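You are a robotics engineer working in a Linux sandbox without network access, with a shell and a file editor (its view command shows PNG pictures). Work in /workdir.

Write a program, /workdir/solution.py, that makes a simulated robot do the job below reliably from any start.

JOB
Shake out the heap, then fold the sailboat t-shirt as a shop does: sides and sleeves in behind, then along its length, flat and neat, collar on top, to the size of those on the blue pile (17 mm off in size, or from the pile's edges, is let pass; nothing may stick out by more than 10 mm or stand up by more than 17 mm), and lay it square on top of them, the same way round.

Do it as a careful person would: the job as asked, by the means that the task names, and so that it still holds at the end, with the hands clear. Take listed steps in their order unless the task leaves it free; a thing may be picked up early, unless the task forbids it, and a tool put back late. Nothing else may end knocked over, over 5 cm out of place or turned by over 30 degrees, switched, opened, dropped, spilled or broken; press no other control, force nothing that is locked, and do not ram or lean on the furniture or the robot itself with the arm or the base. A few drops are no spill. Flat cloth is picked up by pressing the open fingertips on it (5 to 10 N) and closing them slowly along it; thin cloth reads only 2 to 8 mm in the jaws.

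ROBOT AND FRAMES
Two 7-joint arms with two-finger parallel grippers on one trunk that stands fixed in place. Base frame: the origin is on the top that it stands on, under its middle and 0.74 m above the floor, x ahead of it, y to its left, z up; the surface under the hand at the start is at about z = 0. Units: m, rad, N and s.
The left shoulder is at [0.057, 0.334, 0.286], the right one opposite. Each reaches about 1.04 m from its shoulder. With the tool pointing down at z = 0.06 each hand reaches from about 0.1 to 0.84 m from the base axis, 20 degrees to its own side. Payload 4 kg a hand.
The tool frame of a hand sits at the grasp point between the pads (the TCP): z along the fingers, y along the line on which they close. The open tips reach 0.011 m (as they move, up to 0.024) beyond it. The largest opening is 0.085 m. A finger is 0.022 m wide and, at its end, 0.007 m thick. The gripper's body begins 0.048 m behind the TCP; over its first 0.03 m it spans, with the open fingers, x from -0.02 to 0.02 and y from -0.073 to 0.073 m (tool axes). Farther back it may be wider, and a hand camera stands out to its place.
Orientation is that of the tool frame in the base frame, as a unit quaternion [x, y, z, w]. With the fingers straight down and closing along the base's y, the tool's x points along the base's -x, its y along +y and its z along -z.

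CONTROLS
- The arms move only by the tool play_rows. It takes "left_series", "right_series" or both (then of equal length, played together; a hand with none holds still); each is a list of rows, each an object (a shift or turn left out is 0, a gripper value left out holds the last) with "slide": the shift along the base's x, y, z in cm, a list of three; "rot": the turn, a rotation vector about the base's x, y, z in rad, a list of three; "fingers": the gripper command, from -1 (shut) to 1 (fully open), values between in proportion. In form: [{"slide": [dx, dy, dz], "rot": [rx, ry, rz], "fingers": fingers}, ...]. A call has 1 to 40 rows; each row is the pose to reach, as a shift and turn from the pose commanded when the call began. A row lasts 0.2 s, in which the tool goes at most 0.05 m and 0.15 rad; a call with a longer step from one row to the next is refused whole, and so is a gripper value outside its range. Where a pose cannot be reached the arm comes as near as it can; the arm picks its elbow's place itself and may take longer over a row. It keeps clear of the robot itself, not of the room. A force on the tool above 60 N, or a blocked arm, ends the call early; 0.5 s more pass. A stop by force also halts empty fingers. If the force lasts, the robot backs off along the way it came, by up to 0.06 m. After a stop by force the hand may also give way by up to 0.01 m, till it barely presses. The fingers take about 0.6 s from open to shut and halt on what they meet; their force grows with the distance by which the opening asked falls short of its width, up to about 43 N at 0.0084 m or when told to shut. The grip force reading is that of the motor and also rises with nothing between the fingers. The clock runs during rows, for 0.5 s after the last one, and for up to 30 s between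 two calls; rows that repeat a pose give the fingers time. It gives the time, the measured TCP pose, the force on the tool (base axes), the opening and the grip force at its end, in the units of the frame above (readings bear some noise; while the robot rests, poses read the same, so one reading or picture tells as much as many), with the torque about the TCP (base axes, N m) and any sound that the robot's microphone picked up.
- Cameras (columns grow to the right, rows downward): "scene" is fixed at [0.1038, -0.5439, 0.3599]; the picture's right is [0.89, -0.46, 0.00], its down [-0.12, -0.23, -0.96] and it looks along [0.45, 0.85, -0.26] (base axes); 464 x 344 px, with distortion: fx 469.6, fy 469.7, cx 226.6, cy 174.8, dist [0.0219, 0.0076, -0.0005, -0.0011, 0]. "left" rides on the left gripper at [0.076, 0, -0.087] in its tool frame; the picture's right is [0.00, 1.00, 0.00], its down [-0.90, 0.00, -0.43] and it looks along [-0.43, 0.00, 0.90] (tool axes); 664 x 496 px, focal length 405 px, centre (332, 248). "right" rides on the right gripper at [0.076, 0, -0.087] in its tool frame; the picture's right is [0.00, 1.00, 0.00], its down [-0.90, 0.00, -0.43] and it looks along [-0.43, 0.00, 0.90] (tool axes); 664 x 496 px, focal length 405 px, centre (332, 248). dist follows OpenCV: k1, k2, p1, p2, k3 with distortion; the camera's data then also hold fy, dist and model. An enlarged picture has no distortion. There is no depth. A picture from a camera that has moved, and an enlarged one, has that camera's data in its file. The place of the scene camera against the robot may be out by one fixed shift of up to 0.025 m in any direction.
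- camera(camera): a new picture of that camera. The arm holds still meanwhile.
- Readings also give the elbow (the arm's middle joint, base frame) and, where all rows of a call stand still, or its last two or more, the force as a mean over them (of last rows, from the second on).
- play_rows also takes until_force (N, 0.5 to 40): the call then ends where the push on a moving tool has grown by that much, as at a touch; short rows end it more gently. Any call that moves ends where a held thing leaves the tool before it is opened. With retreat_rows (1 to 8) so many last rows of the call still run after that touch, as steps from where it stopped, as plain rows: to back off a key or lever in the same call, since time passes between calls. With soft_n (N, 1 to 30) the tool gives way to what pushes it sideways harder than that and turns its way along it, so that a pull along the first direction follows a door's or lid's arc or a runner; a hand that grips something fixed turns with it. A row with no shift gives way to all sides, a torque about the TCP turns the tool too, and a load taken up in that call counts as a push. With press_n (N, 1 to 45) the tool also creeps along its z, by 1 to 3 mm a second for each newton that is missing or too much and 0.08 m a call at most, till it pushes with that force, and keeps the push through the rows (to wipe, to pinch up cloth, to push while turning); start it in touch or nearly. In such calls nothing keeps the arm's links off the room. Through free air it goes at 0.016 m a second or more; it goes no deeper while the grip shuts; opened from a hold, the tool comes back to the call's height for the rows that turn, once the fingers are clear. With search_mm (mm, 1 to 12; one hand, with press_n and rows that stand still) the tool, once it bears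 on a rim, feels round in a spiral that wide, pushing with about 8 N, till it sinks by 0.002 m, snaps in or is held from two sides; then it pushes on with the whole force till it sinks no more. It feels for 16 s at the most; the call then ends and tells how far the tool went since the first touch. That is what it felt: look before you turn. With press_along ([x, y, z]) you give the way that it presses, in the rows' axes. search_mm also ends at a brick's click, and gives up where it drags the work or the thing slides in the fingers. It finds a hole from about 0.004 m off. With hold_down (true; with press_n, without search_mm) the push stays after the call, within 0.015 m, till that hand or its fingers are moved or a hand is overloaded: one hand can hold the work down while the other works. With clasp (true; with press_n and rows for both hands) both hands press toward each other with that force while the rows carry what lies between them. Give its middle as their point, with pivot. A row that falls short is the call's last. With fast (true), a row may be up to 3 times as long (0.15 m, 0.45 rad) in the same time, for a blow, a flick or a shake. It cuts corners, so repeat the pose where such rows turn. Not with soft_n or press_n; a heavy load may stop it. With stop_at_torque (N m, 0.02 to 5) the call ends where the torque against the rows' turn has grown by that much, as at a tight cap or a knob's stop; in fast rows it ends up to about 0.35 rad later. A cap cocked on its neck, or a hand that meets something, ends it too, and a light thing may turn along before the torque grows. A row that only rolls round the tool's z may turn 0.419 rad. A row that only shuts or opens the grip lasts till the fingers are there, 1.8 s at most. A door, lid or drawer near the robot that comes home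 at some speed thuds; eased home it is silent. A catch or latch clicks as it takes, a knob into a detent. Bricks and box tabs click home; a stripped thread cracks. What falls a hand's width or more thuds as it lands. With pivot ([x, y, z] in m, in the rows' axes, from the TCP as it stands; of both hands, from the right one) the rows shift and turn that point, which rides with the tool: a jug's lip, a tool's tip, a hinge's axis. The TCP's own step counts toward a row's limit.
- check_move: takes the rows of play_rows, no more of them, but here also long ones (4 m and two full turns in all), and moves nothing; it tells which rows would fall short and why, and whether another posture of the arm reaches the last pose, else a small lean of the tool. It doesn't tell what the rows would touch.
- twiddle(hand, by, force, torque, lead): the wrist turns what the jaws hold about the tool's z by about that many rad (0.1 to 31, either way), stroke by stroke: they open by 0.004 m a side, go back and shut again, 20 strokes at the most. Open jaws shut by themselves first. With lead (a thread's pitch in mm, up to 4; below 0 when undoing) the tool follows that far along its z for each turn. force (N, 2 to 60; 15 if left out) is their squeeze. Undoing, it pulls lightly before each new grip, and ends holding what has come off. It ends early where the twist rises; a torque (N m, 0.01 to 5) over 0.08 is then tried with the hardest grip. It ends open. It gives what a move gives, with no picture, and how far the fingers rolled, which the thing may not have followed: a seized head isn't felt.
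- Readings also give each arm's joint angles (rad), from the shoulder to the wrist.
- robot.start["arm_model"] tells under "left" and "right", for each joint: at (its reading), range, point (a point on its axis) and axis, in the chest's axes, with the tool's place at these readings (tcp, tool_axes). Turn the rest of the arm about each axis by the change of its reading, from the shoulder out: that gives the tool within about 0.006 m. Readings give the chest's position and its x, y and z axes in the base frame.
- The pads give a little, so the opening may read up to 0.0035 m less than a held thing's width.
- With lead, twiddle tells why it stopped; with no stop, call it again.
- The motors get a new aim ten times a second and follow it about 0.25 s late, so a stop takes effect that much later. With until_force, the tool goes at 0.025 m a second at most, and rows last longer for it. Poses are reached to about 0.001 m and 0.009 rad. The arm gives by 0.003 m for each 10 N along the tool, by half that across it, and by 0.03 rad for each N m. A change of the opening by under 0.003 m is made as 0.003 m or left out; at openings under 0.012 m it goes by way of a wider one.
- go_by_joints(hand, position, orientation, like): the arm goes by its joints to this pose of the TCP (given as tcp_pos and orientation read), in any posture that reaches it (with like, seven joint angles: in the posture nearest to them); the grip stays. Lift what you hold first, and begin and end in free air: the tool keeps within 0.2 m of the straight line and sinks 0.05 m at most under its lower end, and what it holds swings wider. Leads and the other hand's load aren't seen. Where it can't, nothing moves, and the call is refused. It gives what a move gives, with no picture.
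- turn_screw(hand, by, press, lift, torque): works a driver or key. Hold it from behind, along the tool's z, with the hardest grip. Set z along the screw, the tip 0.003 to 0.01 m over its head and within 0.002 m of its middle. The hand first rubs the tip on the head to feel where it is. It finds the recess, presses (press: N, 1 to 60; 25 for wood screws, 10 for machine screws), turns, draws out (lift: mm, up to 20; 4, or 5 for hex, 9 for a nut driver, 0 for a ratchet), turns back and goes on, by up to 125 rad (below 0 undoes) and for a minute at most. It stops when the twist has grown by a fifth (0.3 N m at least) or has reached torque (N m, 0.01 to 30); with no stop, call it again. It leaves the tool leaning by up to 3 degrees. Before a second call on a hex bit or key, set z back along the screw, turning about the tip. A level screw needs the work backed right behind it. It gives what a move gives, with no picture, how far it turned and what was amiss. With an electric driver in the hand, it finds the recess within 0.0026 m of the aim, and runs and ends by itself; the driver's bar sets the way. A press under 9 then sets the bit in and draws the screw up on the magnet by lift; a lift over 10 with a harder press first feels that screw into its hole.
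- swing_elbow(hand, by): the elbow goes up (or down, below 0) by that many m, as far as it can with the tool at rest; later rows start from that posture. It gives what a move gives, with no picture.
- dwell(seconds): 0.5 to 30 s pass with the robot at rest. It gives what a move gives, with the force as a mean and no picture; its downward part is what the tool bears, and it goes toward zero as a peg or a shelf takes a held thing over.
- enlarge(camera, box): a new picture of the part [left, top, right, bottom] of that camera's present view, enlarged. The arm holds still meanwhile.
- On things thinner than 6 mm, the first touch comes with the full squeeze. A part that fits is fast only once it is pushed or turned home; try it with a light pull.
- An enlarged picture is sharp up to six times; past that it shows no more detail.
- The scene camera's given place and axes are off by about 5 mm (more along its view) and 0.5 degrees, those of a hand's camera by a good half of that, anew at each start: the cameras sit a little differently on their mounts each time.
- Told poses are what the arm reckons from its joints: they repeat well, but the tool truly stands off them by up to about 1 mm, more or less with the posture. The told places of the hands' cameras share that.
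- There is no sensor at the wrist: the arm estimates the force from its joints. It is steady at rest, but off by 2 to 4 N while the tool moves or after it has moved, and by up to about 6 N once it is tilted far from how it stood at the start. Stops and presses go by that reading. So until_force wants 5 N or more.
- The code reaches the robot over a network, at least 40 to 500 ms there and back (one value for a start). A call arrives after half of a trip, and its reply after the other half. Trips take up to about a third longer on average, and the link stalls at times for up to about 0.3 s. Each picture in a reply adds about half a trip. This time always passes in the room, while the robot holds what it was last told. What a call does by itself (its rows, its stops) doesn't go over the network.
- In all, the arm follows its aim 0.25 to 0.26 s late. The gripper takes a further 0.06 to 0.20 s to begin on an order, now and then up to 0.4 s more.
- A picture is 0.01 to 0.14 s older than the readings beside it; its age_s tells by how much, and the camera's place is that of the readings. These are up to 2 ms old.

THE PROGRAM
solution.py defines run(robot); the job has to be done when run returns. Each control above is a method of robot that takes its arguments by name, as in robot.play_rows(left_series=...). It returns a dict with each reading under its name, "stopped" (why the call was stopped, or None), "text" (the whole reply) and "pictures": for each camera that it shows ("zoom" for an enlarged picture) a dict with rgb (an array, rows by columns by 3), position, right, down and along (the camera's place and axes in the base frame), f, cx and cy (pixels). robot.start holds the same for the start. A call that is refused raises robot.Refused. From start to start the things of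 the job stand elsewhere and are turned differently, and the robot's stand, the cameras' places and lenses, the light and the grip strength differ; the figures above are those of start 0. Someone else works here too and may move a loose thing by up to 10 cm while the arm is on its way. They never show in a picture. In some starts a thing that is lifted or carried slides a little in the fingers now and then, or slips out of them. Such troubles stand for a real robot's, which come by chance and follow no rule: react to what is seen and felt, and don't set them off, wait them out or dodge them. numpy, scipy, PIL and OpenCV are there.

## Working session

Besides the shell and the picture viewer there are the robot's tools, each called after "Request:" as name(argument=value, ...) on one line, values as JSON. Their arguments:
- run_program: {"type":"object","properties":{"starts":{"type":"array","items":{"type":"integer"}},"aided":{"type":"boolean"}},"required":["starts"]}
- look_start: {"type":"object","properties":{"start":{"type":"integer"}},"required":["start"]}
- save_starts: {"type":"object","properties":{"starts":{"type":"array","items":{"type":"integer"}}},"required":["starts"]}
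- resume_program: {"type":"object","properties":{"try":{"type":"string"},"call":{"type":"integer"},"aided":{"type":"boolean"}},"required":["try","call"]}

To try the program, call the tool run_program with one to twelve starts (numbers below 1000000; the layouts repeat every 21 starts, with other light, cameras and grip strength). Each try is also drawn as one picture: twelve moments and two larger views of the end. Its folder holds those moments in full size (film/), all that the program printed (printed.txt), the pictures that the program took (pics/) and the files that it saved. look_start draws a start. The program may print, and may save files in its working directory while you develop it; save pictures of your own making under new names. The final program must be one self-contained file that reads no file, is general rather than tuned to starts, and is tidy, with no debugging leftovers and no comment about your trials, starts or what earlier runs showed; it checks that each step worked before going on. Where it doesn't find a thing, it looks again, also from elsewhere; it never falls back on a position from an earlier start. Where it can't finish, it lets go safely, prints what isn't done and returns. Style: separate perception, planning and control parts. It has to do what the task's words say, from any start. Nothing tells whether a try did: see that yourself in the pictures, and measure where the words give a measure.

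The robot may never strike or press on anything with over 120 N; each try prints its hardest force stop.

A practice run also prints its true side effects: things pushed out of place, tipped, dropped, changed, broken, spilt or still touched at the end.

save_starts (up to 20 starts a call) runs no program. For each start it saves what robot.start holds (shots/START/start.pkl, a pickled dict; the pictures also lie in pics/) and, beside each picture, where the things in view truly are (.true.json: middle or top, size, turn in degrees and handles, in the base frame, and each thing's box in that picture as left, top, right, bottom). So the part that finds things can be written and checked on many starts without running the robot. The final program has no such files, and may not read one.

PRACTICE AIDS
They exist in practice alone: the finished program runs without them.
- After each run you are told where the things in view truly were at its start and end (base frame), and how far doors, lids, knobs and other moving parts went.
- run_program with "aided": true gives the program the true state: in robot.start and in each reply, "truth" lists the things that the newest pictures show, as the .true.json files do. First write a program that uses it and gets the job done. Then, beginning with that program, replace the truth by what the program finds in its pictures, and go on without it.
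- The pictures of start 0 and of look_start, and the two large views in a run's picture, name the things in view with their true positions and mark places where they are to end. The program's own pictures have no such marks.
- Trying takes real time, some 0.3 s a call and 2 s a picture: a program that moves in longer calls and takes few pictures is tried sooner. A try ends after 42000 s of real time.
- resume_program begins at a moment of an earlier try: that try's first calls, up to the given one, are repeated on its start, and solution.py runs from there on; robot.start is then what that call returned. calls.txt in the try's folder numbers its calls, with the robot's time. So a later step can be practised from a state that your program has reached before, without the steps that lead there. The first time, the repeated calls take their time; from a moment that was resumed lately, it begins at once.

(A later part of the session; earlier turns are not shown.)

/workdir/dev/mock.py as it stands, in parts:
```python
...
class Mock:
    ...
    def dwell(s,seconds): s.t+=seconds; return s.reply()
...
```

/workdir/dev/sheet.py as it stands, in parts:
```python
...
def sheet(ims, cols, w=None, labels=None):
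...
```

```bash
cd /workdir && cat solution.py dev/build.py dev/xp.py dev/exp3.py dev/exp4.py dev/logger.py dev/mock.py dev/tables.py dev/t11.py dev/t14.py dev/rows.py dev/topv.py dev/util.py
```

```text
import sys,traceback; sys.path[:0]=['/workdir/dev']
import exp4
def run(robot):
    try: exp4.run(robot)
    except Exception: print(traceback.format_exc(),flush=True)
import glob,sys
def source(): return ''.join(open(f).read() for f in sorted(glob.glob('/workdir/src/[a-z]_*.py')))
if __name__=='__main__':
    open('/workdir/dev/sol.py','w').write(source())
"""Helpers for experiments."""
import os,sys,time,pickle,numpy as np
from sol import *
import logger
np.set_printoptions(precision=3,suppress=True,linewidth=220)
def variant(tag):
    os.makedirs('/tmp/var',exist_ok=True)
    for k in range(100):
        try: os.close(os.open(f'/tmp/var/{tag}_{k}',os.O_CREAT|os.O_EXCL)); return k
        except FileExistsError: pass
def state(r,label):
    t=r.shirt(); print('STATE',label,{k:v for k,v in t.items() if k not in('name','box')},flush=True); return t
def true_pile(r):
    for t in r.start['truth']:
        if 'folded' in t['name'] and t['centre'][2]>0.02: return Box(t['centre'][:2],np.radians(t['yaw']+90),0.18,0.22,0.031)
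def assign(job,paths,verbose=True):
    """paths: two pose paths; picks hands and headings."""
    best=None
    for order in (HANDS,HANDS[::-1]):
        rows,_=in_steps(dict(zip(order,paths)),0.04,0.2)
        rows={h:np.vstack([p[0],rows[h]]) for h,p in zip(order,paths)}
        m,room=job.space.with_best_headings(rows)
        if best is None or room>best[1]: best={h:turned(p,m[h][0,3]-p[0,3]) for h,p in zip(order,paths)},room
    if verbose: print('  plan room',round(best[1],3),{h:p[0] for h,p in best[0].items()})
    return best[0]
def grab(job,move,opening=0.055,sweeps=None):
    a=job.arms
    a.travel({h:raised(p[0],0.05) for h,p in move.items()},opening,0.14)
    a.pinch({h:p[0] for h,p in move.items()},opening,sweeps)
    print('  jaws',[a.jaws(h) for h in move])
def shake(job,d,amp=0.04,n=2,dz=0.0):
    a=job.arms; s=np.r_[amp*np.asarray(d),dz,0,0,0]
    seq=[1,1,-1,-1]*n+[0,0]
    a.play({h:a.pose[h]+np.outer(seq,s) for h in HANDS},fast=True)
def overhead(job,r,label,centre,half=0.27):
    pts=np.array([[centre[0]+dx,centre[1]+dy,0] for dx in(-half,0,half) for dy in(-half,0,half)])
    v=job.arms.look(pts,0.5)[0]; state(r,label)
    c=Cloth(v,job.table,job.space.pile); return c
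def start(robot,tag,mock=False):
    if not mock: sys.stdout=open('log.txt','w',buffering=1)
    k=variant(tag); print('variant',k,os.getcwd(),time.strftime('%X'))
    r=logger.Logged(robot); r._shirt=[t for t in robot.start['truth'] if 'sail' in t['name']][0] if robot.start.get('truth') else None
    return r,k
from xp import *
# side: closing ('x' across the edge, 'y' along it), lean, rise, sleeve ray angle, sweep
S=[dict(c='x',l=0.0,r=0.8,a=35),dict(c='x',l=0.5,r=0.8,a=35),dict(c='y',l=0.0,r=0.8,a=35),dict(c='y',l=0.8,r=0.8,a=35),
   dict(c='x',l=0.5,r=0.6,a=55),dict(c='y',l=0.5,r=0.6,a=55),dict(c='x',l=0.3,r=0.9,a=15),dict(c='y',l=0.5,r=0.9,a=15),
   dict(c='x',l=0.5,r=0.8,a=35,sw=1),dict(c='x',l=0.3,r=0.7,a=45,sw=1),dict(c='y',l=0.5,r=0.7,a=45),dict(c='x',l=0.3,r=0.7,a=45)]
L=[dict(o=2,c='y',l=0.4,r=0.5),dict(o=1,c='y',l=0.4,r=0.6),dict(o=2,c='x',l=0.15,r=0.5),dict(o=1,c='x',l=0.6,r=0.6),dict(o=2,c='y',l=0.1,r=0.8),dict(o=2,c='x',l=0.15,r=0.3)]
def plan(job,paths,label):
    cost,move,room=job.space.fit(paths); print('PLAN',label,round(cost,2),round(room,3),{h:(p[0],np.abs(p[:,4:]).max()) for h,p in move.items()}); return move
def grab(job,move,opening,sweeps=None,closing=6,lowest=0.08):
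    a=job.arms
    a.travel({h:raised(p[0],0.05) for h,p in move.items()},opening,lowest)
    a.pinch({h:p[0] for h,p in move.items()},opening,sweeps,closing)
    print('  jaws',[a.jaws(h) for h in move])
def part(move,a,b=None): return {h:p[a:b] for h,p in move.items()}
def see(job,r,pts,label,z=0.004,h=0.48,pile=True):
    pts=np.c_[pts,np.zeros(len(pts))]; v=job.arms.look(pts,h,lowest=0.08 if pile else 0.12)[0]; state(r,label)
    return Cloth(v,job.table,job.space.pile if pile else None,z)
def run(robot,mock=None):
    r,k=start(robot,'e3',mock is not None); k=(k if mock is None else mock)%12
    job=Job(r); a=job.arms
    job.survey(); pile=job.space.pile=true_pile(r); t=state(r,'start')
    s2,s3=np.array(t['own_corners'][2][:2]),np.array(t['own_corners'][3][:2])
    ang=bearing(s3-s2)-np.arctan2(-0.161,0.125); R=np.array([along(ang),left_of(along(ang))])
    gl,gr=s2+np.array([0,-0.014])@R,s3+np.array([0.010,-0.002])@R
    cy=-0.135; X=np.array([1.0,0]); O=np.zeros(2); P=lambda x:np.array([x,cy])
    st=[(P(0.40),0.33,X,O),(P(0.27),0.30,X,O),(P(0.435),0.156,X,O),(P(0.60),LAID,X,O)]
    m=plan(job,carry_over([gl,gr],[np.radians(132)+ang,ang-np.radians(5)],st,0.195,[np.pi/2]*2),'first')
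    grab(job,m,0.055,closing=[6,10][k%2],lowest=0.14); a.follow(part(m,1,9),0.045); shake(job,X); a.follow(part(m,9),0.045); a.release(HANDS,0.04)
    c=see(job,r,Box(P(0.47),0,0.46,0.36).corners(),'lay1')
    g=[corner_of(c,[-1,s],0.008) for s in(1,-1)]; print('hem',g)
    st=[(P(0.54),0.47,X,-0.6*X),(P(0.68),0.44,X,-0.8*X),(P(0.53),0.297,X,-0.5*X),(P(0.38),0.154,X,-0.25*X),(P(0.23),LAID,X,O)]
    m=plan(job,carry_over(g,[np.pi/2]*2,st,0.153,[np.pi/2]*2),'second')
    grab(job,m,0.04); a.follow(part(m,1,9),0.045); shake(job,X); a.follow(part(m,9),0.045); a.release(HANDS,0.04)
    site=Box(P(0.44),0,0.46,0.48)
    c=see(job,r,site.corners(),'flat'); body=fit_body(c,0.0); print('BODY',vars(body))
    folds(job,r,k,c,body,site)
def folds(job,r,k,c,body,site):
    a=job.arms; pile=job.space.pile; hem=-body.length/2; F=0.086
    for s,v in zip((-1,1),(S[k],S[(k+5)%12])):
        print('SIDE',s,v)
        root=body.at(s*0.11,hem+0.28); d=s*body.right*np.cos(np.radians(v['a']))+body.up*np.sin(np.radians(v['a']))
        g=[corner_of(c,s*body.right-body.up,0.008),root+(c.edge(root,d)-0.010)*d]
        heading=body.angle+(0 if v['c']=='x' else np.pi/2); paths=[]
        for p,z in zip(g,(0.012,0.016)):
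            x,y=body.local(p); paths.append(fold_over(p,body.at(2*s*F-x,y),heading,v['r'],z,v['l']))
        print('  grips',body.local(np.array(g)))
        m=plan(job,paths,'side')
        grab(job,m,0.03 if v.get('sw') else 0.04,{h:-s*body.right for h in m} if v.get('sw') else None)
        a.follow(part(m,1,4),0.025); r.camera(camera='scene'); a.follow(part(m,4),0.025); r.camera(camera='scene'); a.release(HANDS,0.025)
        c=see(job,r,site.corners(),'side')
    strip=fit_box(c.mask,body.angle); print('STRIP',vars(strip),body.local(strip.centre))
    v=L[k%6]; print('LENGTH',v); hem=-strip.length/2; line=hem+0.21; e=1 if v['o']==2 else -1
    paths=[]
    for s in(-1,1):
        root=strip.at(s*(strip.width/2-0.018),0); p=root+(c.edge(root,e*strip.up)-0.014)*e*strip.up; x,y=strip.local(p)
        paths.append(fold_over(p,strip.at(x,2*line-y-e*0.012),strip.angle-(s*1.2 if v['c']=='y' else 0),v['r'],0.022,v['l'],0.008))
    m=plan(job,paths,'length'); grab(job,m,0.045)
    a.follow(part(m,1,4),0.03); r.camera(camera='scene'); a.follow(part(m,4),0.03); r.camera(camera='scene'); a.release(HANDS,0.03)
    area=Box(strip.at(0,-e*0.1),strip.angle,0.3,0.34)
    c=see(job,r,area.corners(),'packet',0.012,0.42); r.camera(camera='scene')
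    pk=fit_box(c.mask,strip.angle+(np.pi if e>0 else 0)); print('PACKET',vars(pk))
    closing='xy'[k//6]; flip=-1 if v['o']==1 else 1; best=None; sidec=k in(2,3,10,11)
    for n in ([(1,0),(-1,0)] if sidec else [(0,1)]):
        n=np.array(n,float); N=n[0]*pk.right+n[1]*pk.up; T=left_of(N); ext=(pk.length-0.03 if sidec else pk.width)/2-0.018
        mid=pk.at(0,-0.012 if sidec else 0); g=[]
        for s in(flip,-flip):
            root=mid+s*ext*T; g.append(root+(c.edge(root,N)-0.018)*N)
        loc=pk.local(np.array(g))*[flip,1]; ends=pile.at(loc[:,0],loc[:,1]); U=flip*n[0]*pile.right+n[1]*pile.up
        far=np.mean(pk.local(np.array(g))@n)+(pk.width if sidec else pk.length)/2; base=ends.mean(0)-far*U; O=np.zeros(2); top=0.042
        st=[(base,top+far+0.05,U,O),(base,top+far-0.01,U,O)]
        st+=[(base+q*far*U,top+0.016+(1-q)**0.8*(far-0.03),U,0.4*q*U) for q in(0.25,0.5,0.75,1.0)]
        off=np.array([1.2,-1.2])*(closing=='y')
        paths=carry_over(g,bearing(N)+flip*off,st,ext,bearing(U)+off*flip)
        for p in paths: p[0,2]=0.014
        f=job.space.fit(paths)
        if best is None or f[0]<best[0]: best=f[0],paths,n
    print('CARRY',closing,best[2],flip)
    m=plan(job,best[1],'carry'); grab(job,m,0.05)
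    a.follow(part(m,1,9),0.035); r.camera(camera='scene'); state(r,'hanging'); a.follow(part(m,9),0.025); r.camera(camera='scene'); a.release(HANDS,0.035)
    c=see(job,r,pile.corners(0.06),'final',0.055,0.42,False); r.camera(camera='scene')
    print('done',time.strftime('%X'))
from xp import *
def run(robot,mock=None):
    r,k=start(robot,'e4',mock is not None); k=(k if mock is None else mock)%12
    job=Job(r); a=job.arms; t=state(r,'start')
    s2,s3=np.array(t['own_corners'][2][:2]),np.array(t['own_corners'][3][:2])
    ang=bearing(s3-s2)-np.arctan2(-0.161,0.125); R=np.array([along(ang),left_of(along(ang))])
    gl,gr=s2+np.array([0,-0.014])@R,s3+np.array([0.010,-0.002])@R
    _,m,_=job.space.fit([pose(gl,0.004,np.radians(132)+ang)[None],pose(gr,0.004,ang-np.radians(5))[None]])
    o=0.055; g={h:p[0] for h,p in m.items()}
    a.travel({h:raised(p,0.05) for h,p in g.items()},o,0.14)
    a.follow({h:np.array([raised(p,0.008),raised(p,-tip_drop(o))]) for h,p in g.items()},0.045)
    def rows(W,wig=0.0,dz=None,**kw):
        n=len(W); d=np.zeros((n,6))
        if wig: d[:,0]=wig*(np.arange(n)%2)
        if dz is not None: d[:,2]=dz
        a.play({h:a.pose[h]+d for h in HANDS},W,**kw)
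    P=dict(press_n=7.0); steps=[o,o,0.045,0.035,0.025,0.015,0]
    if k==0: rows([o,o,0],**P)
    if k==1: rows([o,o,0,None,None],**P)
    if k==2: rows(steps,**P)
    if k==3: rows(steps,press_n=5.0)
    if k==4: rows(steps+[None]*3,wig=0.002,**P)
    if k==5: rows([o,o,0]+[None]*5,wig=0.002,**P)
    if k==6: rows([o,o],**P); rows(steps[2:],dz=[tip_drop(o)-tip_drop(w) for w in steps[2:]])
    if k==7: rows([o,o],**P); rows([0,None,None],dz=[0.004,0.005,0.005])
    if k==8: rows([o,o,0.045,0.035,0.025,0.018],**P); rows([0],dz=[0.002])
    if k==9: rows([o,o,0.03,0],press_n=10.0)
    if k==10: rows([o,o,0.045,0.035,0.025,0.015,0.004],**P)
    if k==11: rows(list(np.linspace(o,0.013,10))+[0]+[None]*3,wig=0.001,**P)
    for i in range(2): a.read(r.dwell(seconds=0.5)); print('DW',[(a.jaws(h),a.reply[h+'_gripper_force']) for h in HANDS])
    rows([None],dz=[0.005]); rows([None]*2,dz=[0.03,0.06])
import sys,time,os,numpy as np
class Logged:
    """Wraps the robot: logs each call to log.txt and keeps the newest truth."""
    def __init__(s,robot):
        s._r=robot; s.start=robot.start; s.Refused=robot.Refused; s.truth=robot.start.get('truth'); s.n=0
    def shirt(s): return s._shirt
    def __getattr__(s,name):
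        def call(**k):
            t=time.time(); s.n+=1
            try: o=getattr(s._r,name)(**k)
            except Exception as e: print(f'#{s.n} {name} REFUSED {e}',flush=True); raise
            for x in o.get('truth') or []:
                if 'sail' in x['name']: s._shirt=x
            opts={a:b for a,b in k.items() if not a.endswith('series') and a not in('position','orientation','like')}
            rows=len(k.get('left_series') or k.get('right_series') or [])
            line=f"#{s.n} {name} n={rows} {opts} real={time.time()-t:.0f} t={o.get('t')}"
            if 'left_tcp_pos' in o:
                for h in('left','right'):
                    if h+'_series' in k or k.get('hand')==h: line+=f" {h[0]}:{np.round(o[h+'_tcp_pos'],3).tolist()} w={o[h+'_gripper_width']:.4f} g={o[h+'_gripper_force']} F={o[h+'_ft_force']} q={np.round(o[h+'_joint angles'],1).tolist()} e={np.round(o[h+'_elbow'],2).tolist()}"
                extra=[l for l in o['text'].split('\n') if l and not l.startswith(('t:','left_','right_','chest','left joints','right joints'))]
                if extra: line+=' !! '+' / '.join(extra)
            print(line,flush=True)
            return o
        return call
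"""Kinematic stand-in for the robot: no cloth physics; renders a flat scene."""
import pickle, numpy as np, cv2, sol
from scipy.spatial.transform import Rotation as Rot
import util
class Refused(Exception): pass
class Mock:
    Refused=Refused
    def __init__(s,start,table,verbose=False):
        s.start=pickle.load(open(f'/workdir/shots/{start}/start.pkl','rb')); s.table=table; s.verbose=verbose
        s.shirt,s.pile=util.truth(start); s.t=0; s.log=[]
        s.p={h:np.array(s.start[h+'_tcp_pos']) for h in sol.HANDS}; s.R={h:Rot.from_quat(s.start[h+'_orientation']) for h in sol.HANDS}
        s.roll={h:s.start[h+'_joint angles'][6]*(-1 if h=='left' else 1) for h in sol.HANDS}; s.w={h:0.085 for h in sol.HANDS}
        c=np.array(s.shirt['own_corners']); s.polys=[(np.array([c[2][:2]+(c[2]-c[3])[:2]*0.1,s.shirt['neck'][:2],c[3][:2]+(c[3]-c[2])[:2]*0.1,c[0][:2]]),(65,110,150))]
        s.start['truth']=[s.shirt,s.pile]; s.hook=None; s.worst=1
    def arm(s,h):
        P=sol.pose_of(s.p[h],s.R[h].as_matrix(),0); a=sol.Postures(h,P); P[3]+=2*np.pi*np.round((s.roll[h]-a.roll[0])/2/np.pi); a=sol.Postures(h,P); s.roll[h]=a.roll[0]; return a
    def reply(s,**k):
        o={'stopped':None,'text':'','t':round(s.t,1),'pictures':{},'truth':[s.shirt,s.pile]}
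        for h in sol.HANDS:
            a=s.arm(h); o.update({h+'_tcp_pos':s.p[h].tolist(),h+'_orientation':s.R[h].as_quat().tolist(),h+'_joint angles':a.joints(),h+'_gripper_width':max(s.w[h],0.005),h+'_ft_force':[0,0,0],h+'_elbow':a.elbow[0].tolist(),h+'_gripper_force':10})
        o.update(k); return o
    def play_rows(s,left_series=None,right_series=None,fast=False,**k):
        ser={h:r for h,r in zip(sol.HANDS,(left_series,right_series)) if r}; n=len(next(iter(ser.values())))
        assert 1<=n<=40 and all(len(r)==n for r in ser.values()); assert not(fast and 'press_n' in k)
        import json; json.dumps(ser)
        p0,R0=dict(s.p),dict(s.R); m=3 if fast else 1; w0=dict(s.w)
        for i in range(n):
            for h,rows in ser.items():
                p=p0[h]+np.array(rows[i].get('slide',[0,0,0]))/100; R=Rot.from_rotvec(rows[i].get('rot',[0,0,0]))*R0[h]
                if np.linalg.norm(p-s.p[h])>0.05*m or (R*s.R[h].inv()).magnitude()>0.15*m: raise AssertionError(f'row {i} too long {np.linalg.norm(p-s.p[h])} {(R*s.R[h].inv()).magnitude()}')
                s.p[h],s.R[h]=p,R
                if 'fingers' in rows[i]: s.w[h]=(rows[i]['fingers']+1)/2*0.085
            A={h:s.arm(h) for h in sol.HANDS}; g=min(sol.arm_gap(A['left'].balls(),A['right'].balls())[0],*[A[h].slack[0] for h in ser])
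            s.worst=min(s.worst,g)
            if g<-0.01 and s.verbose: print('  MOCK tight',round(g,3),i,{h:(np.round(s.p[h],2),round(A[h].slack[0],3)) for h in A})
        s.t+=n*0.2+0.7
        if s.hook: s.hook(s,w0)
        return s.reply()
    def go_by_joints(s,hand,position,orientation,like):
        s.p[hand]=np.array(position); s.R[hand]=Rot.from_quat(orientation); s.roll[hand]=like[6]*(-1 if hand=='left' else 1); s.t+=10; return s.reply()
    def swing_elbow(s,hand,by): s.t+=2; return s.reply()
    def dwell(s,seconds): s.t+=seconds; return s.reply()
    def render(s,h,f,cx,cy):
        A=s.R[h].as_matrix(); ax=sol.CAMERA_AXES@A.T; pos=s.p[h]+A@sol.CAMERA_PLACE
        im=np.zeros((496,664,3),'u1'); im[:]=(120,85,65)
        def fill(P,z,col):
            P=np.asarray(P); P=np.concatenate([np.linspace(a,b,30) for a,b in zip(P,np.roll(P,-1,0))]); d=(np.c_[P,np.full(len(P),z)]-pos)@ax.T; d=d[d[:,2]>0.03]
            if len(d)>2: cv2.fillPoly(im,[np.round((d[:,:2]/d[:,2:]*f+[cx,cy])*16).astype('i4')],col,cv2.LINE_AA,4)
        for w in s.table.walls:
            n=w[:2]; t=sol.left_of(n); o=n*w[2]; fill([o+t,o-t,o-t+n*0.5,o+t+n*0.5],0,(160,160,160))
        fill(s.table.corners,0,(165,135,103))
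        b=sol.Box(s.pile['centre'][:2],np.radians(s.pile['yaw']+90),0.18,0.22)
        fill(b.at(np.array([-.088,.088,.09,.06,.05,0,-.05,-.06,-.09]),np.array([-.11,-.11,.088,.098,.11,.1,.11,.098,.088])),0.031,(110,145,160))
        for P,col,*z in s.polys: fill(P,z[0] if z else 0.004,col)
        return {'rgb':im,'position':pos,'right':ax[0],'down':ax[1],'along':ax[2],'f':f,'cx':cx,'cy':cy}
    def camera(s,camera): s.t+=0.3; return {'pictures':{camera:s.render(camera,404.7,332,248) if camera!='scene' else None},'truth':[s.shirt,s.pile]}
    def enlarge(s,camera,box):
        assert box[0]>=0 and box[1]>=0 and box[2]<=664 and box[3]<=496,box
        k=664/(box[2]-box[0]); s.t+=0.3; return {'pictures':{'zoom':s.render(camera,404.7*k,(332-box[0])*k,(248-box[1])*k)},'truth':[s.shirt,s.pile]}
def table_of(s):
    import glob
    fs=sorted(glob.glob(f'/workdir/runs/006_start{s%21}/pics/*.png'))[3:7]
    vs=[sol.View(util.loadpic(f)) for f in fs]; wood=[vs[2].wood_colour(),vs[3].wood_colour()]
    return sol.Table([v.balance(wood[i%2]) for i,v in enumerate(vs)])
import glob,pickle,sol,util,numpy as np,cv2,mock
def load(s):
    fs=glob.glob(f'/workdir/runs/00[89]_start{s%21}/table.pkl')
    return pickle.load(open(fs[0],'rb'))[0] if fs else mock.table_of(s)
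if __name__=='__main__':
    ims=[]
    for s in range(21):
        T=load(s); fs=sorted(glob.glob(f'/workdir/runs/00[89]_start{s}/pics/*.png'))[3:7]
        im=np.zeros((760,540,3),'u1')
        for f in fs:
            p=util.loadpic(f); m=util.rgbmap(p); seen=sol.View(p).from_above()[3]; im[seen]=(m*(120/np.median(m[seen]))).clip(0,255).astype('u1')[seen]
        im[T.clutter]=(0,0,160); util.poly(im,T.corners,(0,255,0),w=2)
        for w in T.walls: util.poly(im,[w[:2]*w[2]+sol.left_of(w[:2]),w[:2]*w[2]-sol.left_of(w[:2])],(0,0,255),False,2)
        for p in sol.POSTS: cv2.circle(im,tuple(int(v) for v in sol.to_cell(p[:2])),int(p[2]/sol.CELL),(255,255,255),2)
        ims.append(util.upright(im)[50:,50:-50]); print(s,np.round(T.walls,3).tolist(),end='; ')
    cv2.imwrite('../view/b.png',util.sheet(ims,6,320,list(range(21))))
import sys,io,contextlib,traceback,mock,exp3,sol,tables,time,numpy as np
half=np.array([[0.1615,0],[0.1615,0.255],[0.2,0.255],[0.215,0.29],[0.195,0.36],[0.15,0.395],[0.094,0.415],[0.052,0.438],[0.03,0.427]])
SH=np.vstack([half,(half*[-1,1])[::-1]])
def put(P): return np.c_[0.23+P[:,1],-0.135-P[:,0]]
def clipx(P,lo,hi): return np.c_[P[:,0].clip(lo,hi),P[:,1]]
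def hook(k):
    n=[0]
    def h(s,w0):
        if w0['left']<0.001 and s.w['left']>0.01:
            i=n[0]; n[0]+=1; o=exp3.L[k%6]['o']; strip=clipx(SH,-0.092,0.092)
            pk=np.c_[strip[:,0],strip[:,1].clip(0.208,1)]
            if o==2: pk[:,1]=0.42-pk[:,1]
            P=[put(np.array([[0.16,0.08],[0.2,0.33],[-0.2,0.33],[-0.16,0.08]])),put(SH),put(clipx(SH,-0.092,1)),put(strip),put(pk),put(pk)][i]
            s.polys=[(P,(65,110,150))]
    return h
for k in map(int,sys.argv[2:]):
    s=int(sys.argv[1]); m=mock.Mock(s,tables.load(s),True); m.hook=hook(k)
    buf=io.StringIO(); t=time.time()
    try:
        with contextlib.redirect_stdout(buf): exp3.run(m,k)
    except Exception: print(traceback.format_exc()[-200:])
    print(k,s,'t',round(m.t),'worst',round(m.worst,3),'cpu',round(time.time()-t,1),*[' '.join(l.split()[1:4])+';' for l in buf.getvalue().split('\n') if l.startswith('PLAN')],buf.getvalue().count('MOCK'))
    open('/tmp/mock.txt','w').write(buf.getvalue())
from sol import *
import tables,util
half=np.array([[0.1615,0],[0.1615,0.255],[0.2,0.25],[0.215,0.29],[0.19,0.345],[0.15,0.385],[0.094,0.41],[0.052,0.438],[0.0,0.427]])
SH=np.vstack([half,(half*[-1,1])[::-1]])-[0,0.219]
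D=np.concatenate([np.linspace(a,b,int(np.linalg.norm(b-a)/0.03)+2)[:-1] for a,b in zip(SH,np.roll(SH,-1,0))])
ims=[]
for s in range(21):
    T=tables.load(s); sh,pl=util.truth(s); pile=Box(pl['centre'][:2],np.radians(pl['yaw']+90),0.189,0.229)
    C=np.array([[x,y] for x in np.arange(0.15,0.7,0.01) for y in np.arange(-0.5,0.5,0.01)]); C=C[(pile.distance(C)>0.1)&(T.inside(C)>0.1)]; res=[]
    for a in np.arange(0,360,10):
        b=Box([0,0],np.radians(a),0,0); P=C[:,None]+b.at(*D.T)
        posts=(np.linalg.norm(P[:,:,None]-POSTS[:,:2],axis=-1)-POSTS[:,2]).min(-1)
        cl=np.min([pile.distance(P)-0.01,T.inside(P),T.from_walls(P)-0.01,posts-0.02,P[...,0]-0.05],axis=0).min(1); k=cl.argmax(); res.append((cl[k],a,C[k]))
    rel=lambda a:np.degrees(wrap(np.radians(a)-pile.angle-np.pi))
    best=max(res,key=lambda r:r[0]); near=max([r for r in res if abs(rel(r[1]))<100],key=lambda r:r[0])
    print(s,'best %.3f rel %d'%(best[0],rel(best[1])),'| within100 %.3f rel %d'%(near[0],rel(near[1])),'| ok(>0.01):',''.join('#' if r[0]>0.03 else '+' if r[0]>0.01 else '.' for r in sorted(res,key=lambda r:rel(r[1]))))
    im=np.zeros((760,540,3),'u1'); im[T.mask]=(70,100,130); util.poly(im,pile.corners(),(255,200,100),w=3); util.poly(im,[pile.centre,pile.at(0,0.11)],(255,200,100),False,3)
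    for w in T.walls: util.poly(im,[w[:2]*w[2]+left_of(w[:2]),w[:2]*w[2]-left_of(w[:2])],(0,0,255),False,2)
    for p in POSTS: cv2.circle(im,tuple(int(v) for v in to_cell(p[:2])),int(p[2]/CELL),(255,255,255),2)
    util.poly(im,Box(near[2],np.radians(near[1]),0,0).at(*SH.T),(0,255,0),w=3); ims.append(util.upright(im)[50:,50:-50])
cv2.imwrite('../view/b.png',util.sheet(ims,7,270,list(range(21))))
"""rows.py out cx cy half res first last runs... : one row of top-down zooms per run."""
import sys,glob,cv2,numpy as np
from topv import tv,sheet
out=sys.argv[1]; cx,cy,half,res=map(float,sys.argv[2:6]); a,b=map(int,sys.argv[6:8]); ims=[];labels=[]
for r in sys.argv[8:]:
    fs=sorted(glob.glob(f'../runs/{r}/pics/*zoom.png'))[a:b]
    ims+=[tv(f,cx,cy,half,res) for f in fs]+[np.zeros((8,8,3),'u1')]*(b-a-len(fs)); labels+=[r+' '+f[-12:-9] for f in fs]+['']*(b-a-len(fs))
cv2.imwrite(out,sheet(ims,(b-a)*(2 if b-a<4 else 1),None,labels))
"""topv.py out cols cx cy half res files... : pictures redrawn from above (x up, y left) with a 5 cm grid."""
import sys,cv2,numpy as np
from top import top,loadpic
from sheet import sheet
def tv(f,cx,cy,half,res,z=0.004,grid=0.05):
    p=loadpic(f); im,ok,_=top(p,cx-half,cx+half,cy-half,cy+half,res,z); im=im[:,:,::-1].astype('f4'); im=np.clip(im*125/np.median(im[ok]),0,255).astype('u1').copy()
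    for x in np.arange(np.ceil((cx-half)/grid)*grid,cx+half,grid):
        for y in np.arange(np.ceil((cy-half)/grid)*grid,cy+half,grid):
            cv2.circle(im,(int(round((cy+half-y)/res)),int(round((cx+half-x)/res))),1,(0,255,255) if round(x/grid)%2==0 and round(y/grid)%2==0 else (255,255,255),-1)
    return im
if __name__=='__main__':
    out,cols=sys.argv[1],int(sys.argv[2]); cx,cy,half,res=map(float,sys.argv[3:7]); fs=sys.argv[7:]
    cv2.imwrite(out,sheet([tv(f,cx,cy,half,res) for f in fs],cols,None,[f.replace('/pics','').split('runs/')[-1] for f in fs]))
import json,glob,cv2,numpy as np
from top import loadpic
from sheet import sheet
def truth(s):
    T={}
    for c in ('scene','left','right'):
        for t in json.load(open(f'/workdir/shots/{s%21}/pics/000_{c}.true.json'))['things']: T[t['name'],t['centre'][2]]=t
    return T['sailboat t-shirt',0.032],T['folded t-shirt',0.031]
def rgbmap(p,z=0.0):
    import sol
    v=sol.View(p); plane=np.column_stack([[sol.CELL,0,0],[0,sol.CELL,0],np.r_[sol.MAP_ORIGIN,z]-v.place])
    return cv2.warpPerspective(np.ascontiguousarray(p['rgb'][:,:,::-1]),v.lens@v.axes@plane,sol.MAP_SIZE,flags=cv2.INTER_LINEAR|cv2.WARP_INVERSE_MAP)
def upright(im): return np.ascontiguousarray(im.transpose(1,0,*range(2,im.ndim))[::-1,::-1])
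def poly(im,pts,col,closed=True,w=1):
    import sol
    cv2.polylines(im,[np.round(sol.to_cell(np.asarray(pts))*16).astype('i4')],closed,col,w,cv2.LINE_AA,4)
```

View /workdir/view/b.png

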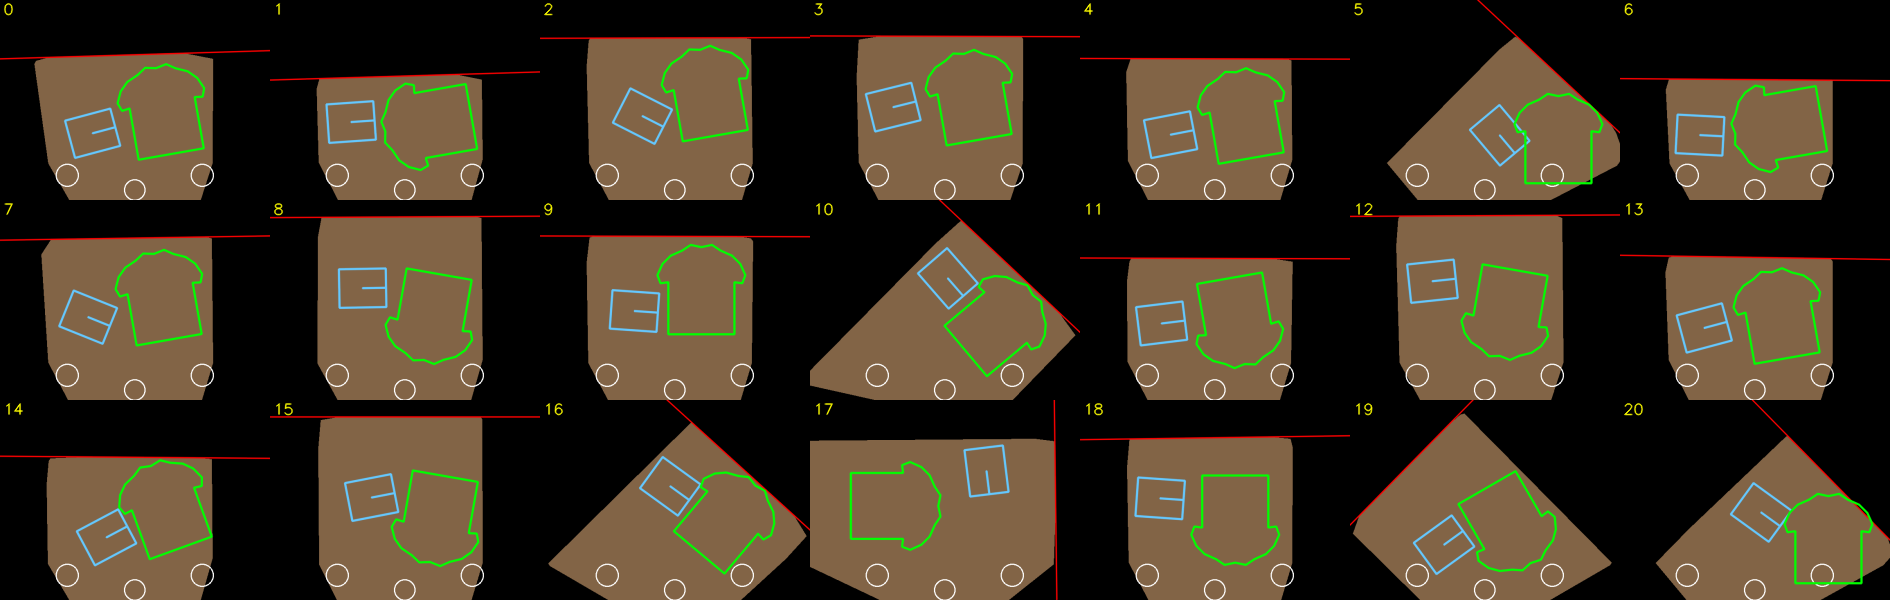

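```bash
cd /workdir/dev && python rows.py ../view/a.png 0.44 -0.135 0.29 0.002 0 6 010_start113 010_start141 010_start57 010_start92 && ls ../runs/010_start141 ../runs/010_start141/pics ../runs/010_start141/film && cat ../runs/010_start141/printed.txt | head -20; cat ../shots/0/pics/000_scene.true.json | head -c 2500
```

```text
../runs/010_start141:
calls.txt
film
film.png
log.txt
pics
printed.txt
solution.py

../runs/010_start141/film:
00_0s.png
01_14s.png
02_29s.png
03_52s.png
04_65s.png
05_83s.png
06_87s.png
07_105s.png
08_109s.png
09_130s.png
10_139s.png
11_155s.png

../runs/010_start141/pics:
000_left.json
000_left.png
000_right.json
000_right.png
000_scene.json
000_scene.png
002_left.json
002_left.png
003_right.json
003_right.png
006_left.json
006_left.png
007_right.json
007_right.png
020_zoom.json
020_zoom.png
034_zoom.json
034_zoom.png
040_scene.json
040_scene.png
042_scene.json
042_scene.png
045_zoom.json
045_zoom.png
052_scene.json
052_scene.png
054_scene.json
054_scene.png
057_zoom.json
057_zoom.png
064_scene.json
064_scene.png
066_scene.json
066_scene.png
069_zoom.json
069_zoom.png
070_scene.json
070_scene.png
{"time_s": 0.0, "things": [{"name": "sailboat t-shirt", "centre": [0.446, -0.018, 0.032], "corners": [[0.384, 0.093, 0.008], [0.342, 0.014, 0.002], [0.529, -0.107, 0.003], [0.553, -0.056, 0.004]], "top_z": 0.111, "own_corners": [[0.524, -0.003, 0.001], [0.453, -0.02, 0.001], [0.385, 0.074, 0.001], [0.51, -0.087, 0.001]], "lies_open": 0.21, "neck": [0.36, -0.006, 0.005], "box": [199, 223, 363, 327]}, {"name": "folded t-shirt", "centre": [0.266, 0.206, 0.031], "size": [0.189, 0.229, 0.021], "yaw": -165.0, "tilt": 0, "foot_top_z": [0.021, 0.042], "box": [39, 213, 186, 286]}, {"name": "folded t-shirt", "centre": [0.278, 0.196, 0.01], "size": [0.189, 0.229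, 0.021], "yaw": -168.0, "tilt": 0, "foot_top_z": [-0.002, 0.022], "box": [46, 248, 191, 298]}]}
```

View /workdir/view/a.png

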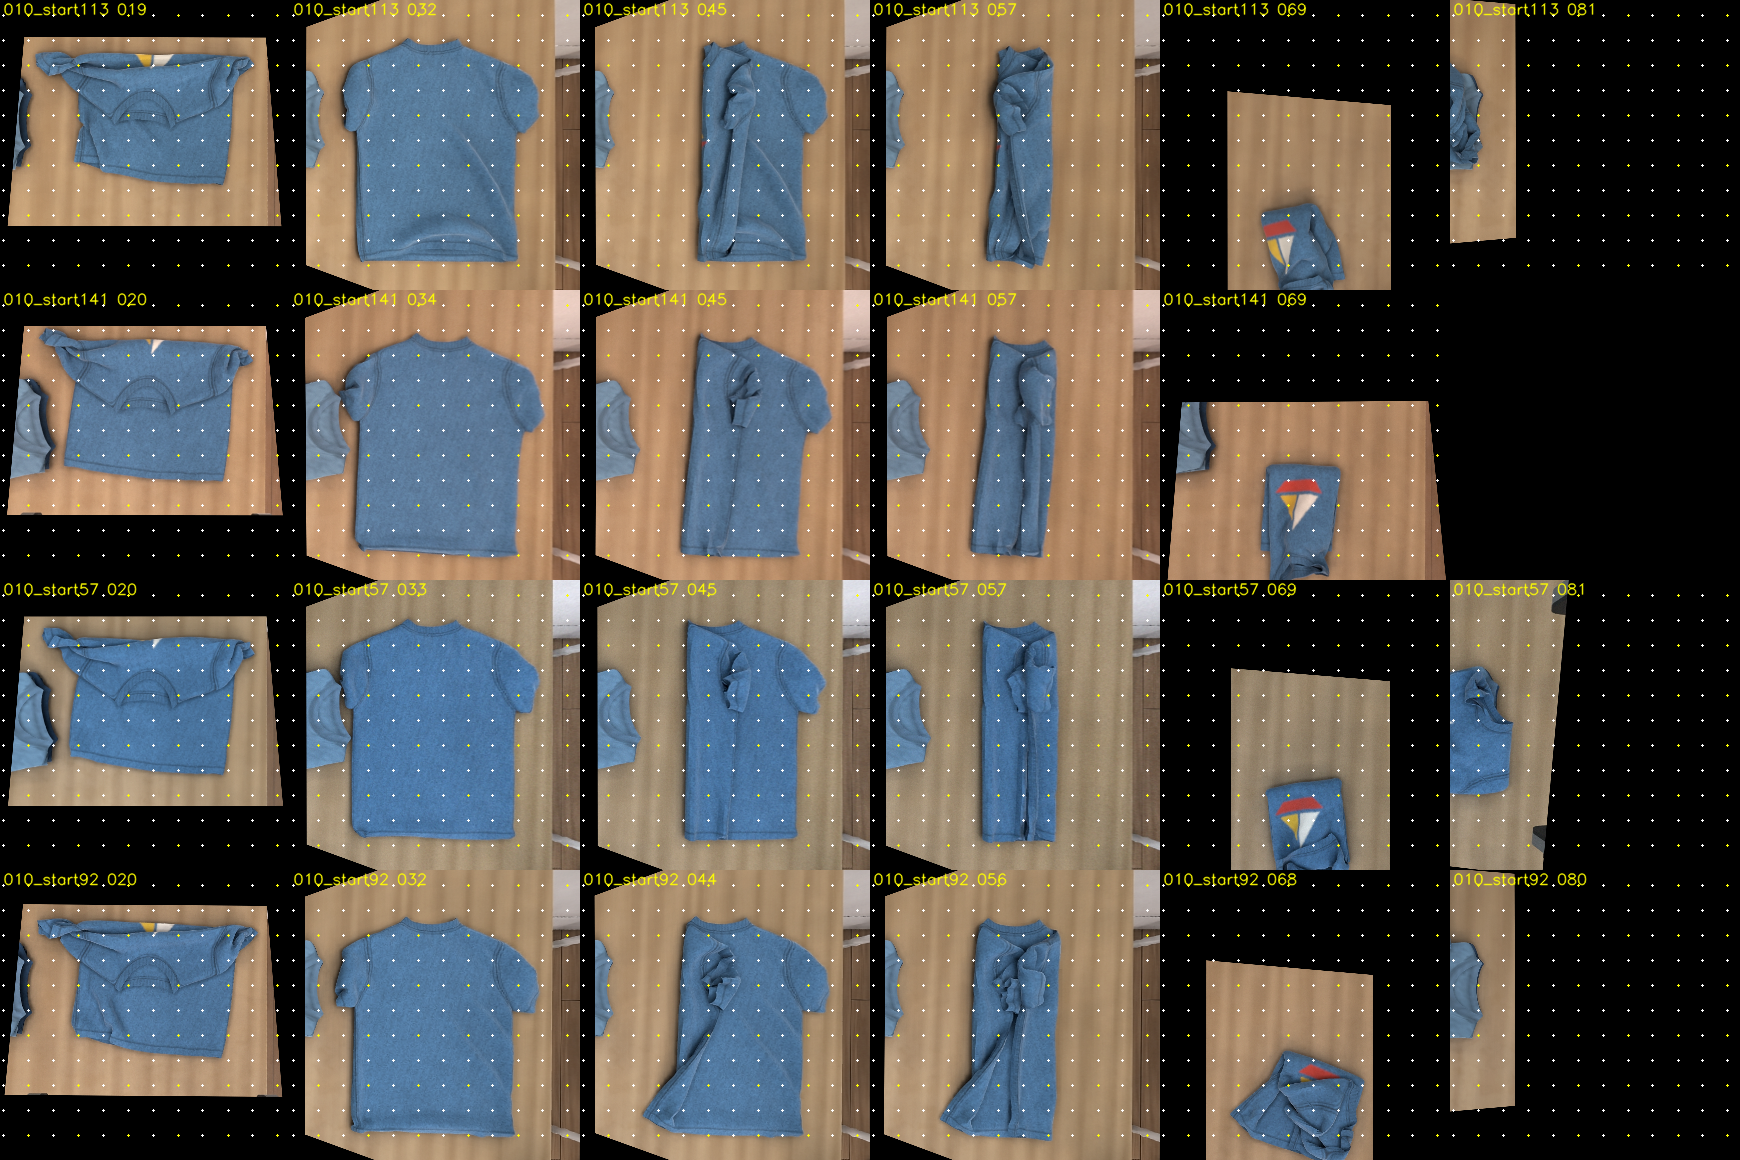

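View /workdir/runs/010_start141/film.png

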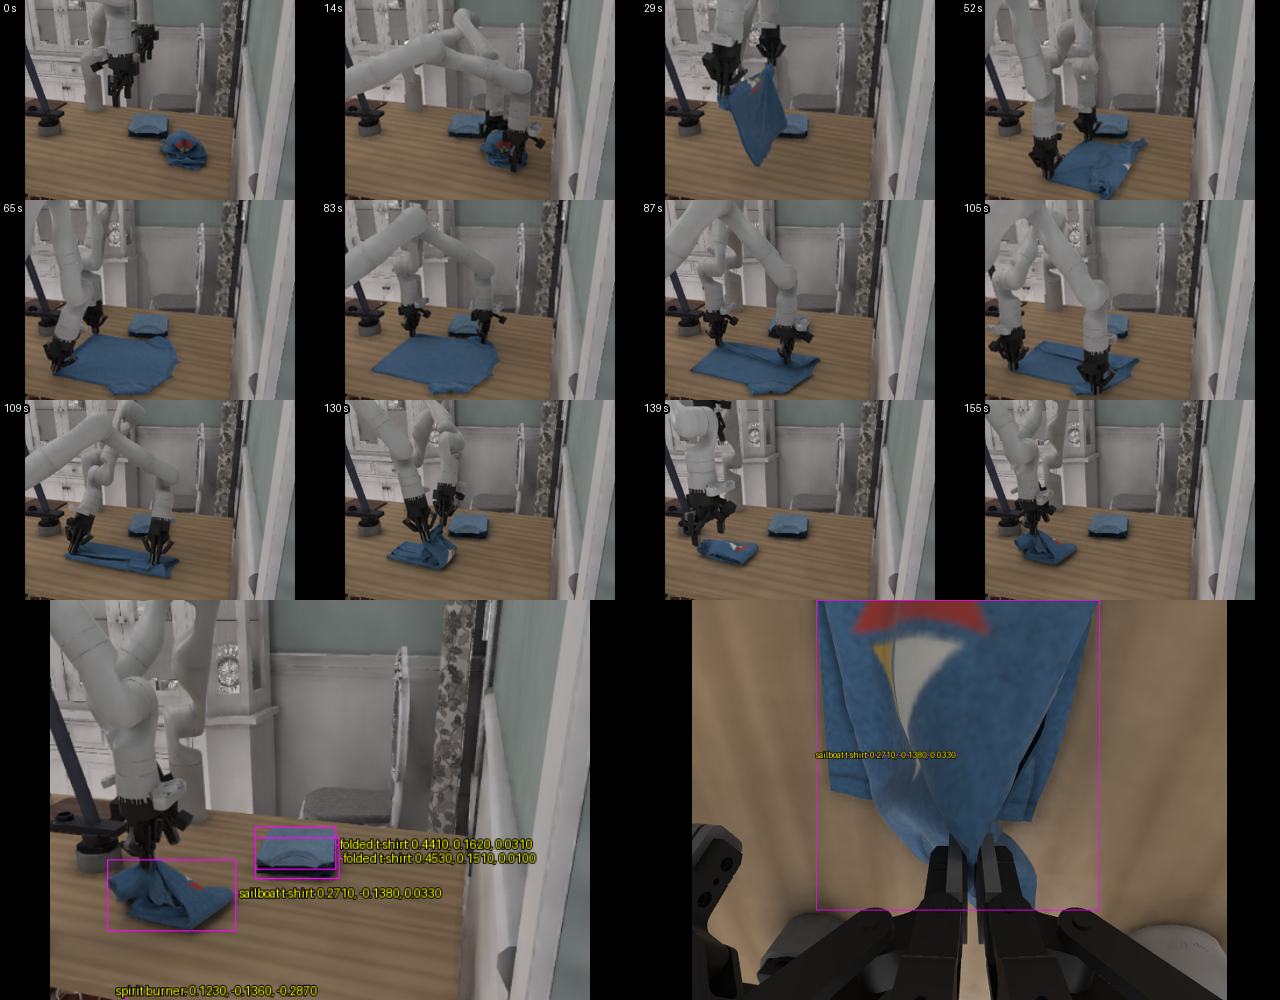

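```bash
cd /workdir && cat > dev/exp5.py <<'EOF'
import time,os
def run(robot):
    a=time.strftime('%X'); robot.dwell(seconds=0.5); time.sleep(12)
    print('span',a,time.strftime('%X'))
EOF
sed -i 's/exp4/exp5/g' solution.py; cat solution.py
```

```text
import sys,traceback; sys.path[:0]=['/workdir/dev']
import exp5
def run(robot):
    try: exp5.run(robot)
    except Exception: print(traceback.format_exc(),flush=True)
```

Request:
run_program(starts=[8])

```text
start 8: the program ran to its end; ended at 1 s after 1 calls; force stops 0; side effects: none; picture: runs/012_start8/film.png
truly, at the start (base frame, m): sailboat t-shirt middle [0.635, -0.042, 0.032], its own corners (two of the hem, then the upper outer ends) [[0.71, -0.067, 0.001], [0.64, -0.047, 0.001], [0.626, 0.069, 0.001], [0.657, -0.133, 0.001]], the middle of its top edge [0.566, 0.011, 0.005], 21% lying open; folded t-shirt middle [0.487, 0.206, 0.031], turned -179.0 degrees; folded t-shirt middle [0.491, 0.196, 0.01], turned 178.0 degrees
truly, at the end (base frame, m): sailboat t-shirt middle [0.635, -0.042, 0.032], its own corners (two of the hem, then the upper outer ends) [[0.71, -0.067, 0.001], [0.64, -0.047, 0.001], [0.626, 0.069, 0.001], [0.657, -0.133, 0.001]], the middle of its top edge [0.566, 0.011, 0.005], 21% lying open; folded t-shirt middle [0.487, 0.206, 0.031], turned -179.0 degrees; folded t-shirt middle [0.491, 0.196, 0.01], turned 178.0 degrees
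span 11:18:46 11:19:01
```

Request:
run_program(starts=[12])

```text
start 12: the program ran to its end; ended at 1 s after 1 calls; force stops 0; side effects: none; picture: runs/013_start12/film.png
truly, at the start (base frame, m): sailboat t-shirt middle [0.646, -0.05, 0.032], its own corners (two of the hem, then the upper outer ends) [[0.725, -0.05, 0.001], [0.652, -0.054, 0.001], [0.601, 0.051, 0.001], [0.696, -0.13, 0.001]], the middle of its top edge [0.563, -0.023, 0.005], 21% lying open; folded t-shirt middle [0.521, 0.256, 0.031], turned -174.0 degrees; folded t-shirt middle [0.529, 0.244, 0.01], turned -177.0 degrees
truly, at the end (base frame, m): sailboat t-shirt middle [0.646, -0.05, 0.032], its own corners (two of the hem, then the upper outer ends) [[0.725, -0.05, 0.001], [0.652, -0.054, 0.001], [0.601, 0.051, 0.001], [0.696, -0.13, 0.001]], the middle of its top edge [0.563, -0.023, 0.005], 21% lying open; folded t-shirt middle [0.521, 0.256, 0.031], turned -174.0 degrees; folded t-shirt middle [0.529, 0.244, 0.01], turned -177.0 degrees
span 11:19:37 11:19:52
```

```bash
cd /workdir/dev && for r in ../runs/010_*; do echo $r $(grep -h "^variant" $r/log.txt | cut -d' ' -f2) $(grep -h "^STATE" $r/log.txt | sed -E "s/STATE (\w+) .*'top_z': ([0-9.]+).*/\1=\2/" | tr '\n' ' '); done; python - <<'EOF'
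import glob,cv2,sheet
fs=[]
for r in ('010_start57','010_start36','010_start78','010_start197'):
    z=sorted(glob.glob(f'../runs/{r}/pics/*zoom.png')); s=sorted(glob.glob(f'../runs/{r}/pics/*scene.png'))
    fs+=z[3:5]+s[5:8]
cv2.imwrite('../view/a.png',sheet.sheet([cv2.imread(f) for f in fs],5,390,[f[8:].replace('/pics','') for f in fs]))
EOF
```

```text
../runs/010_start113 2 start=0.111 lay1=0.042 flat=0.027 side=0.038 side=0.048 packet=0.076 hanging=0.251 final=0.098
../runs/010_start120 6 start=0.111 lay1=0.039 flat=0.032 side=0.04 side=0.049
../runs/010_start134 1 start=0.111 lay1=0.041 flat=0.026 side=0.038 side=0.049 packet=0.045
../runs/010_start141 0 start=0.111 lay1=0.04 flat=0.035 side=0.037 side=0.047 packet=0.059
../runs/010_start155 3 start=0.111 lay1=0.04 flat=0.026
../runs/010_start176 7 start=0.111 lay1=0.038 flat=0.029
../runs/010_start197 10 start=0.111 lay1=0.041 flat=0.026 side=0.037 side=0.042 packet=0.041 hanging=0.297 final=0.091
../runs/010_start36 5 start=0.111 lay1=0.038 flat=0.033 side=0.031 side=0.032 packet=0.032 hanging=0.268 final=0.083
../runs/010_start57 11 start=0.111 lay1=0.038 flat=0.034 side=0.04 side=0.049 packet=0.07 hanging=0.26 final=0.101
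../runs/010_start78 4 start=0.111 lay1=0.04 flat=0.034 side=0.032 side=0.028 packet=0.041 hanging=0.255 final=0.082
../runs/010_start92 8 start=0.111 lay1=0.043 flat=0.03 side=0.041 side=0.042 packet=0.058 hanging=0.242 final=0.119
../runs/010_start99 9 start=0.111 lay1=0.042 flat=0.027 side=0.034 side=0.044
```

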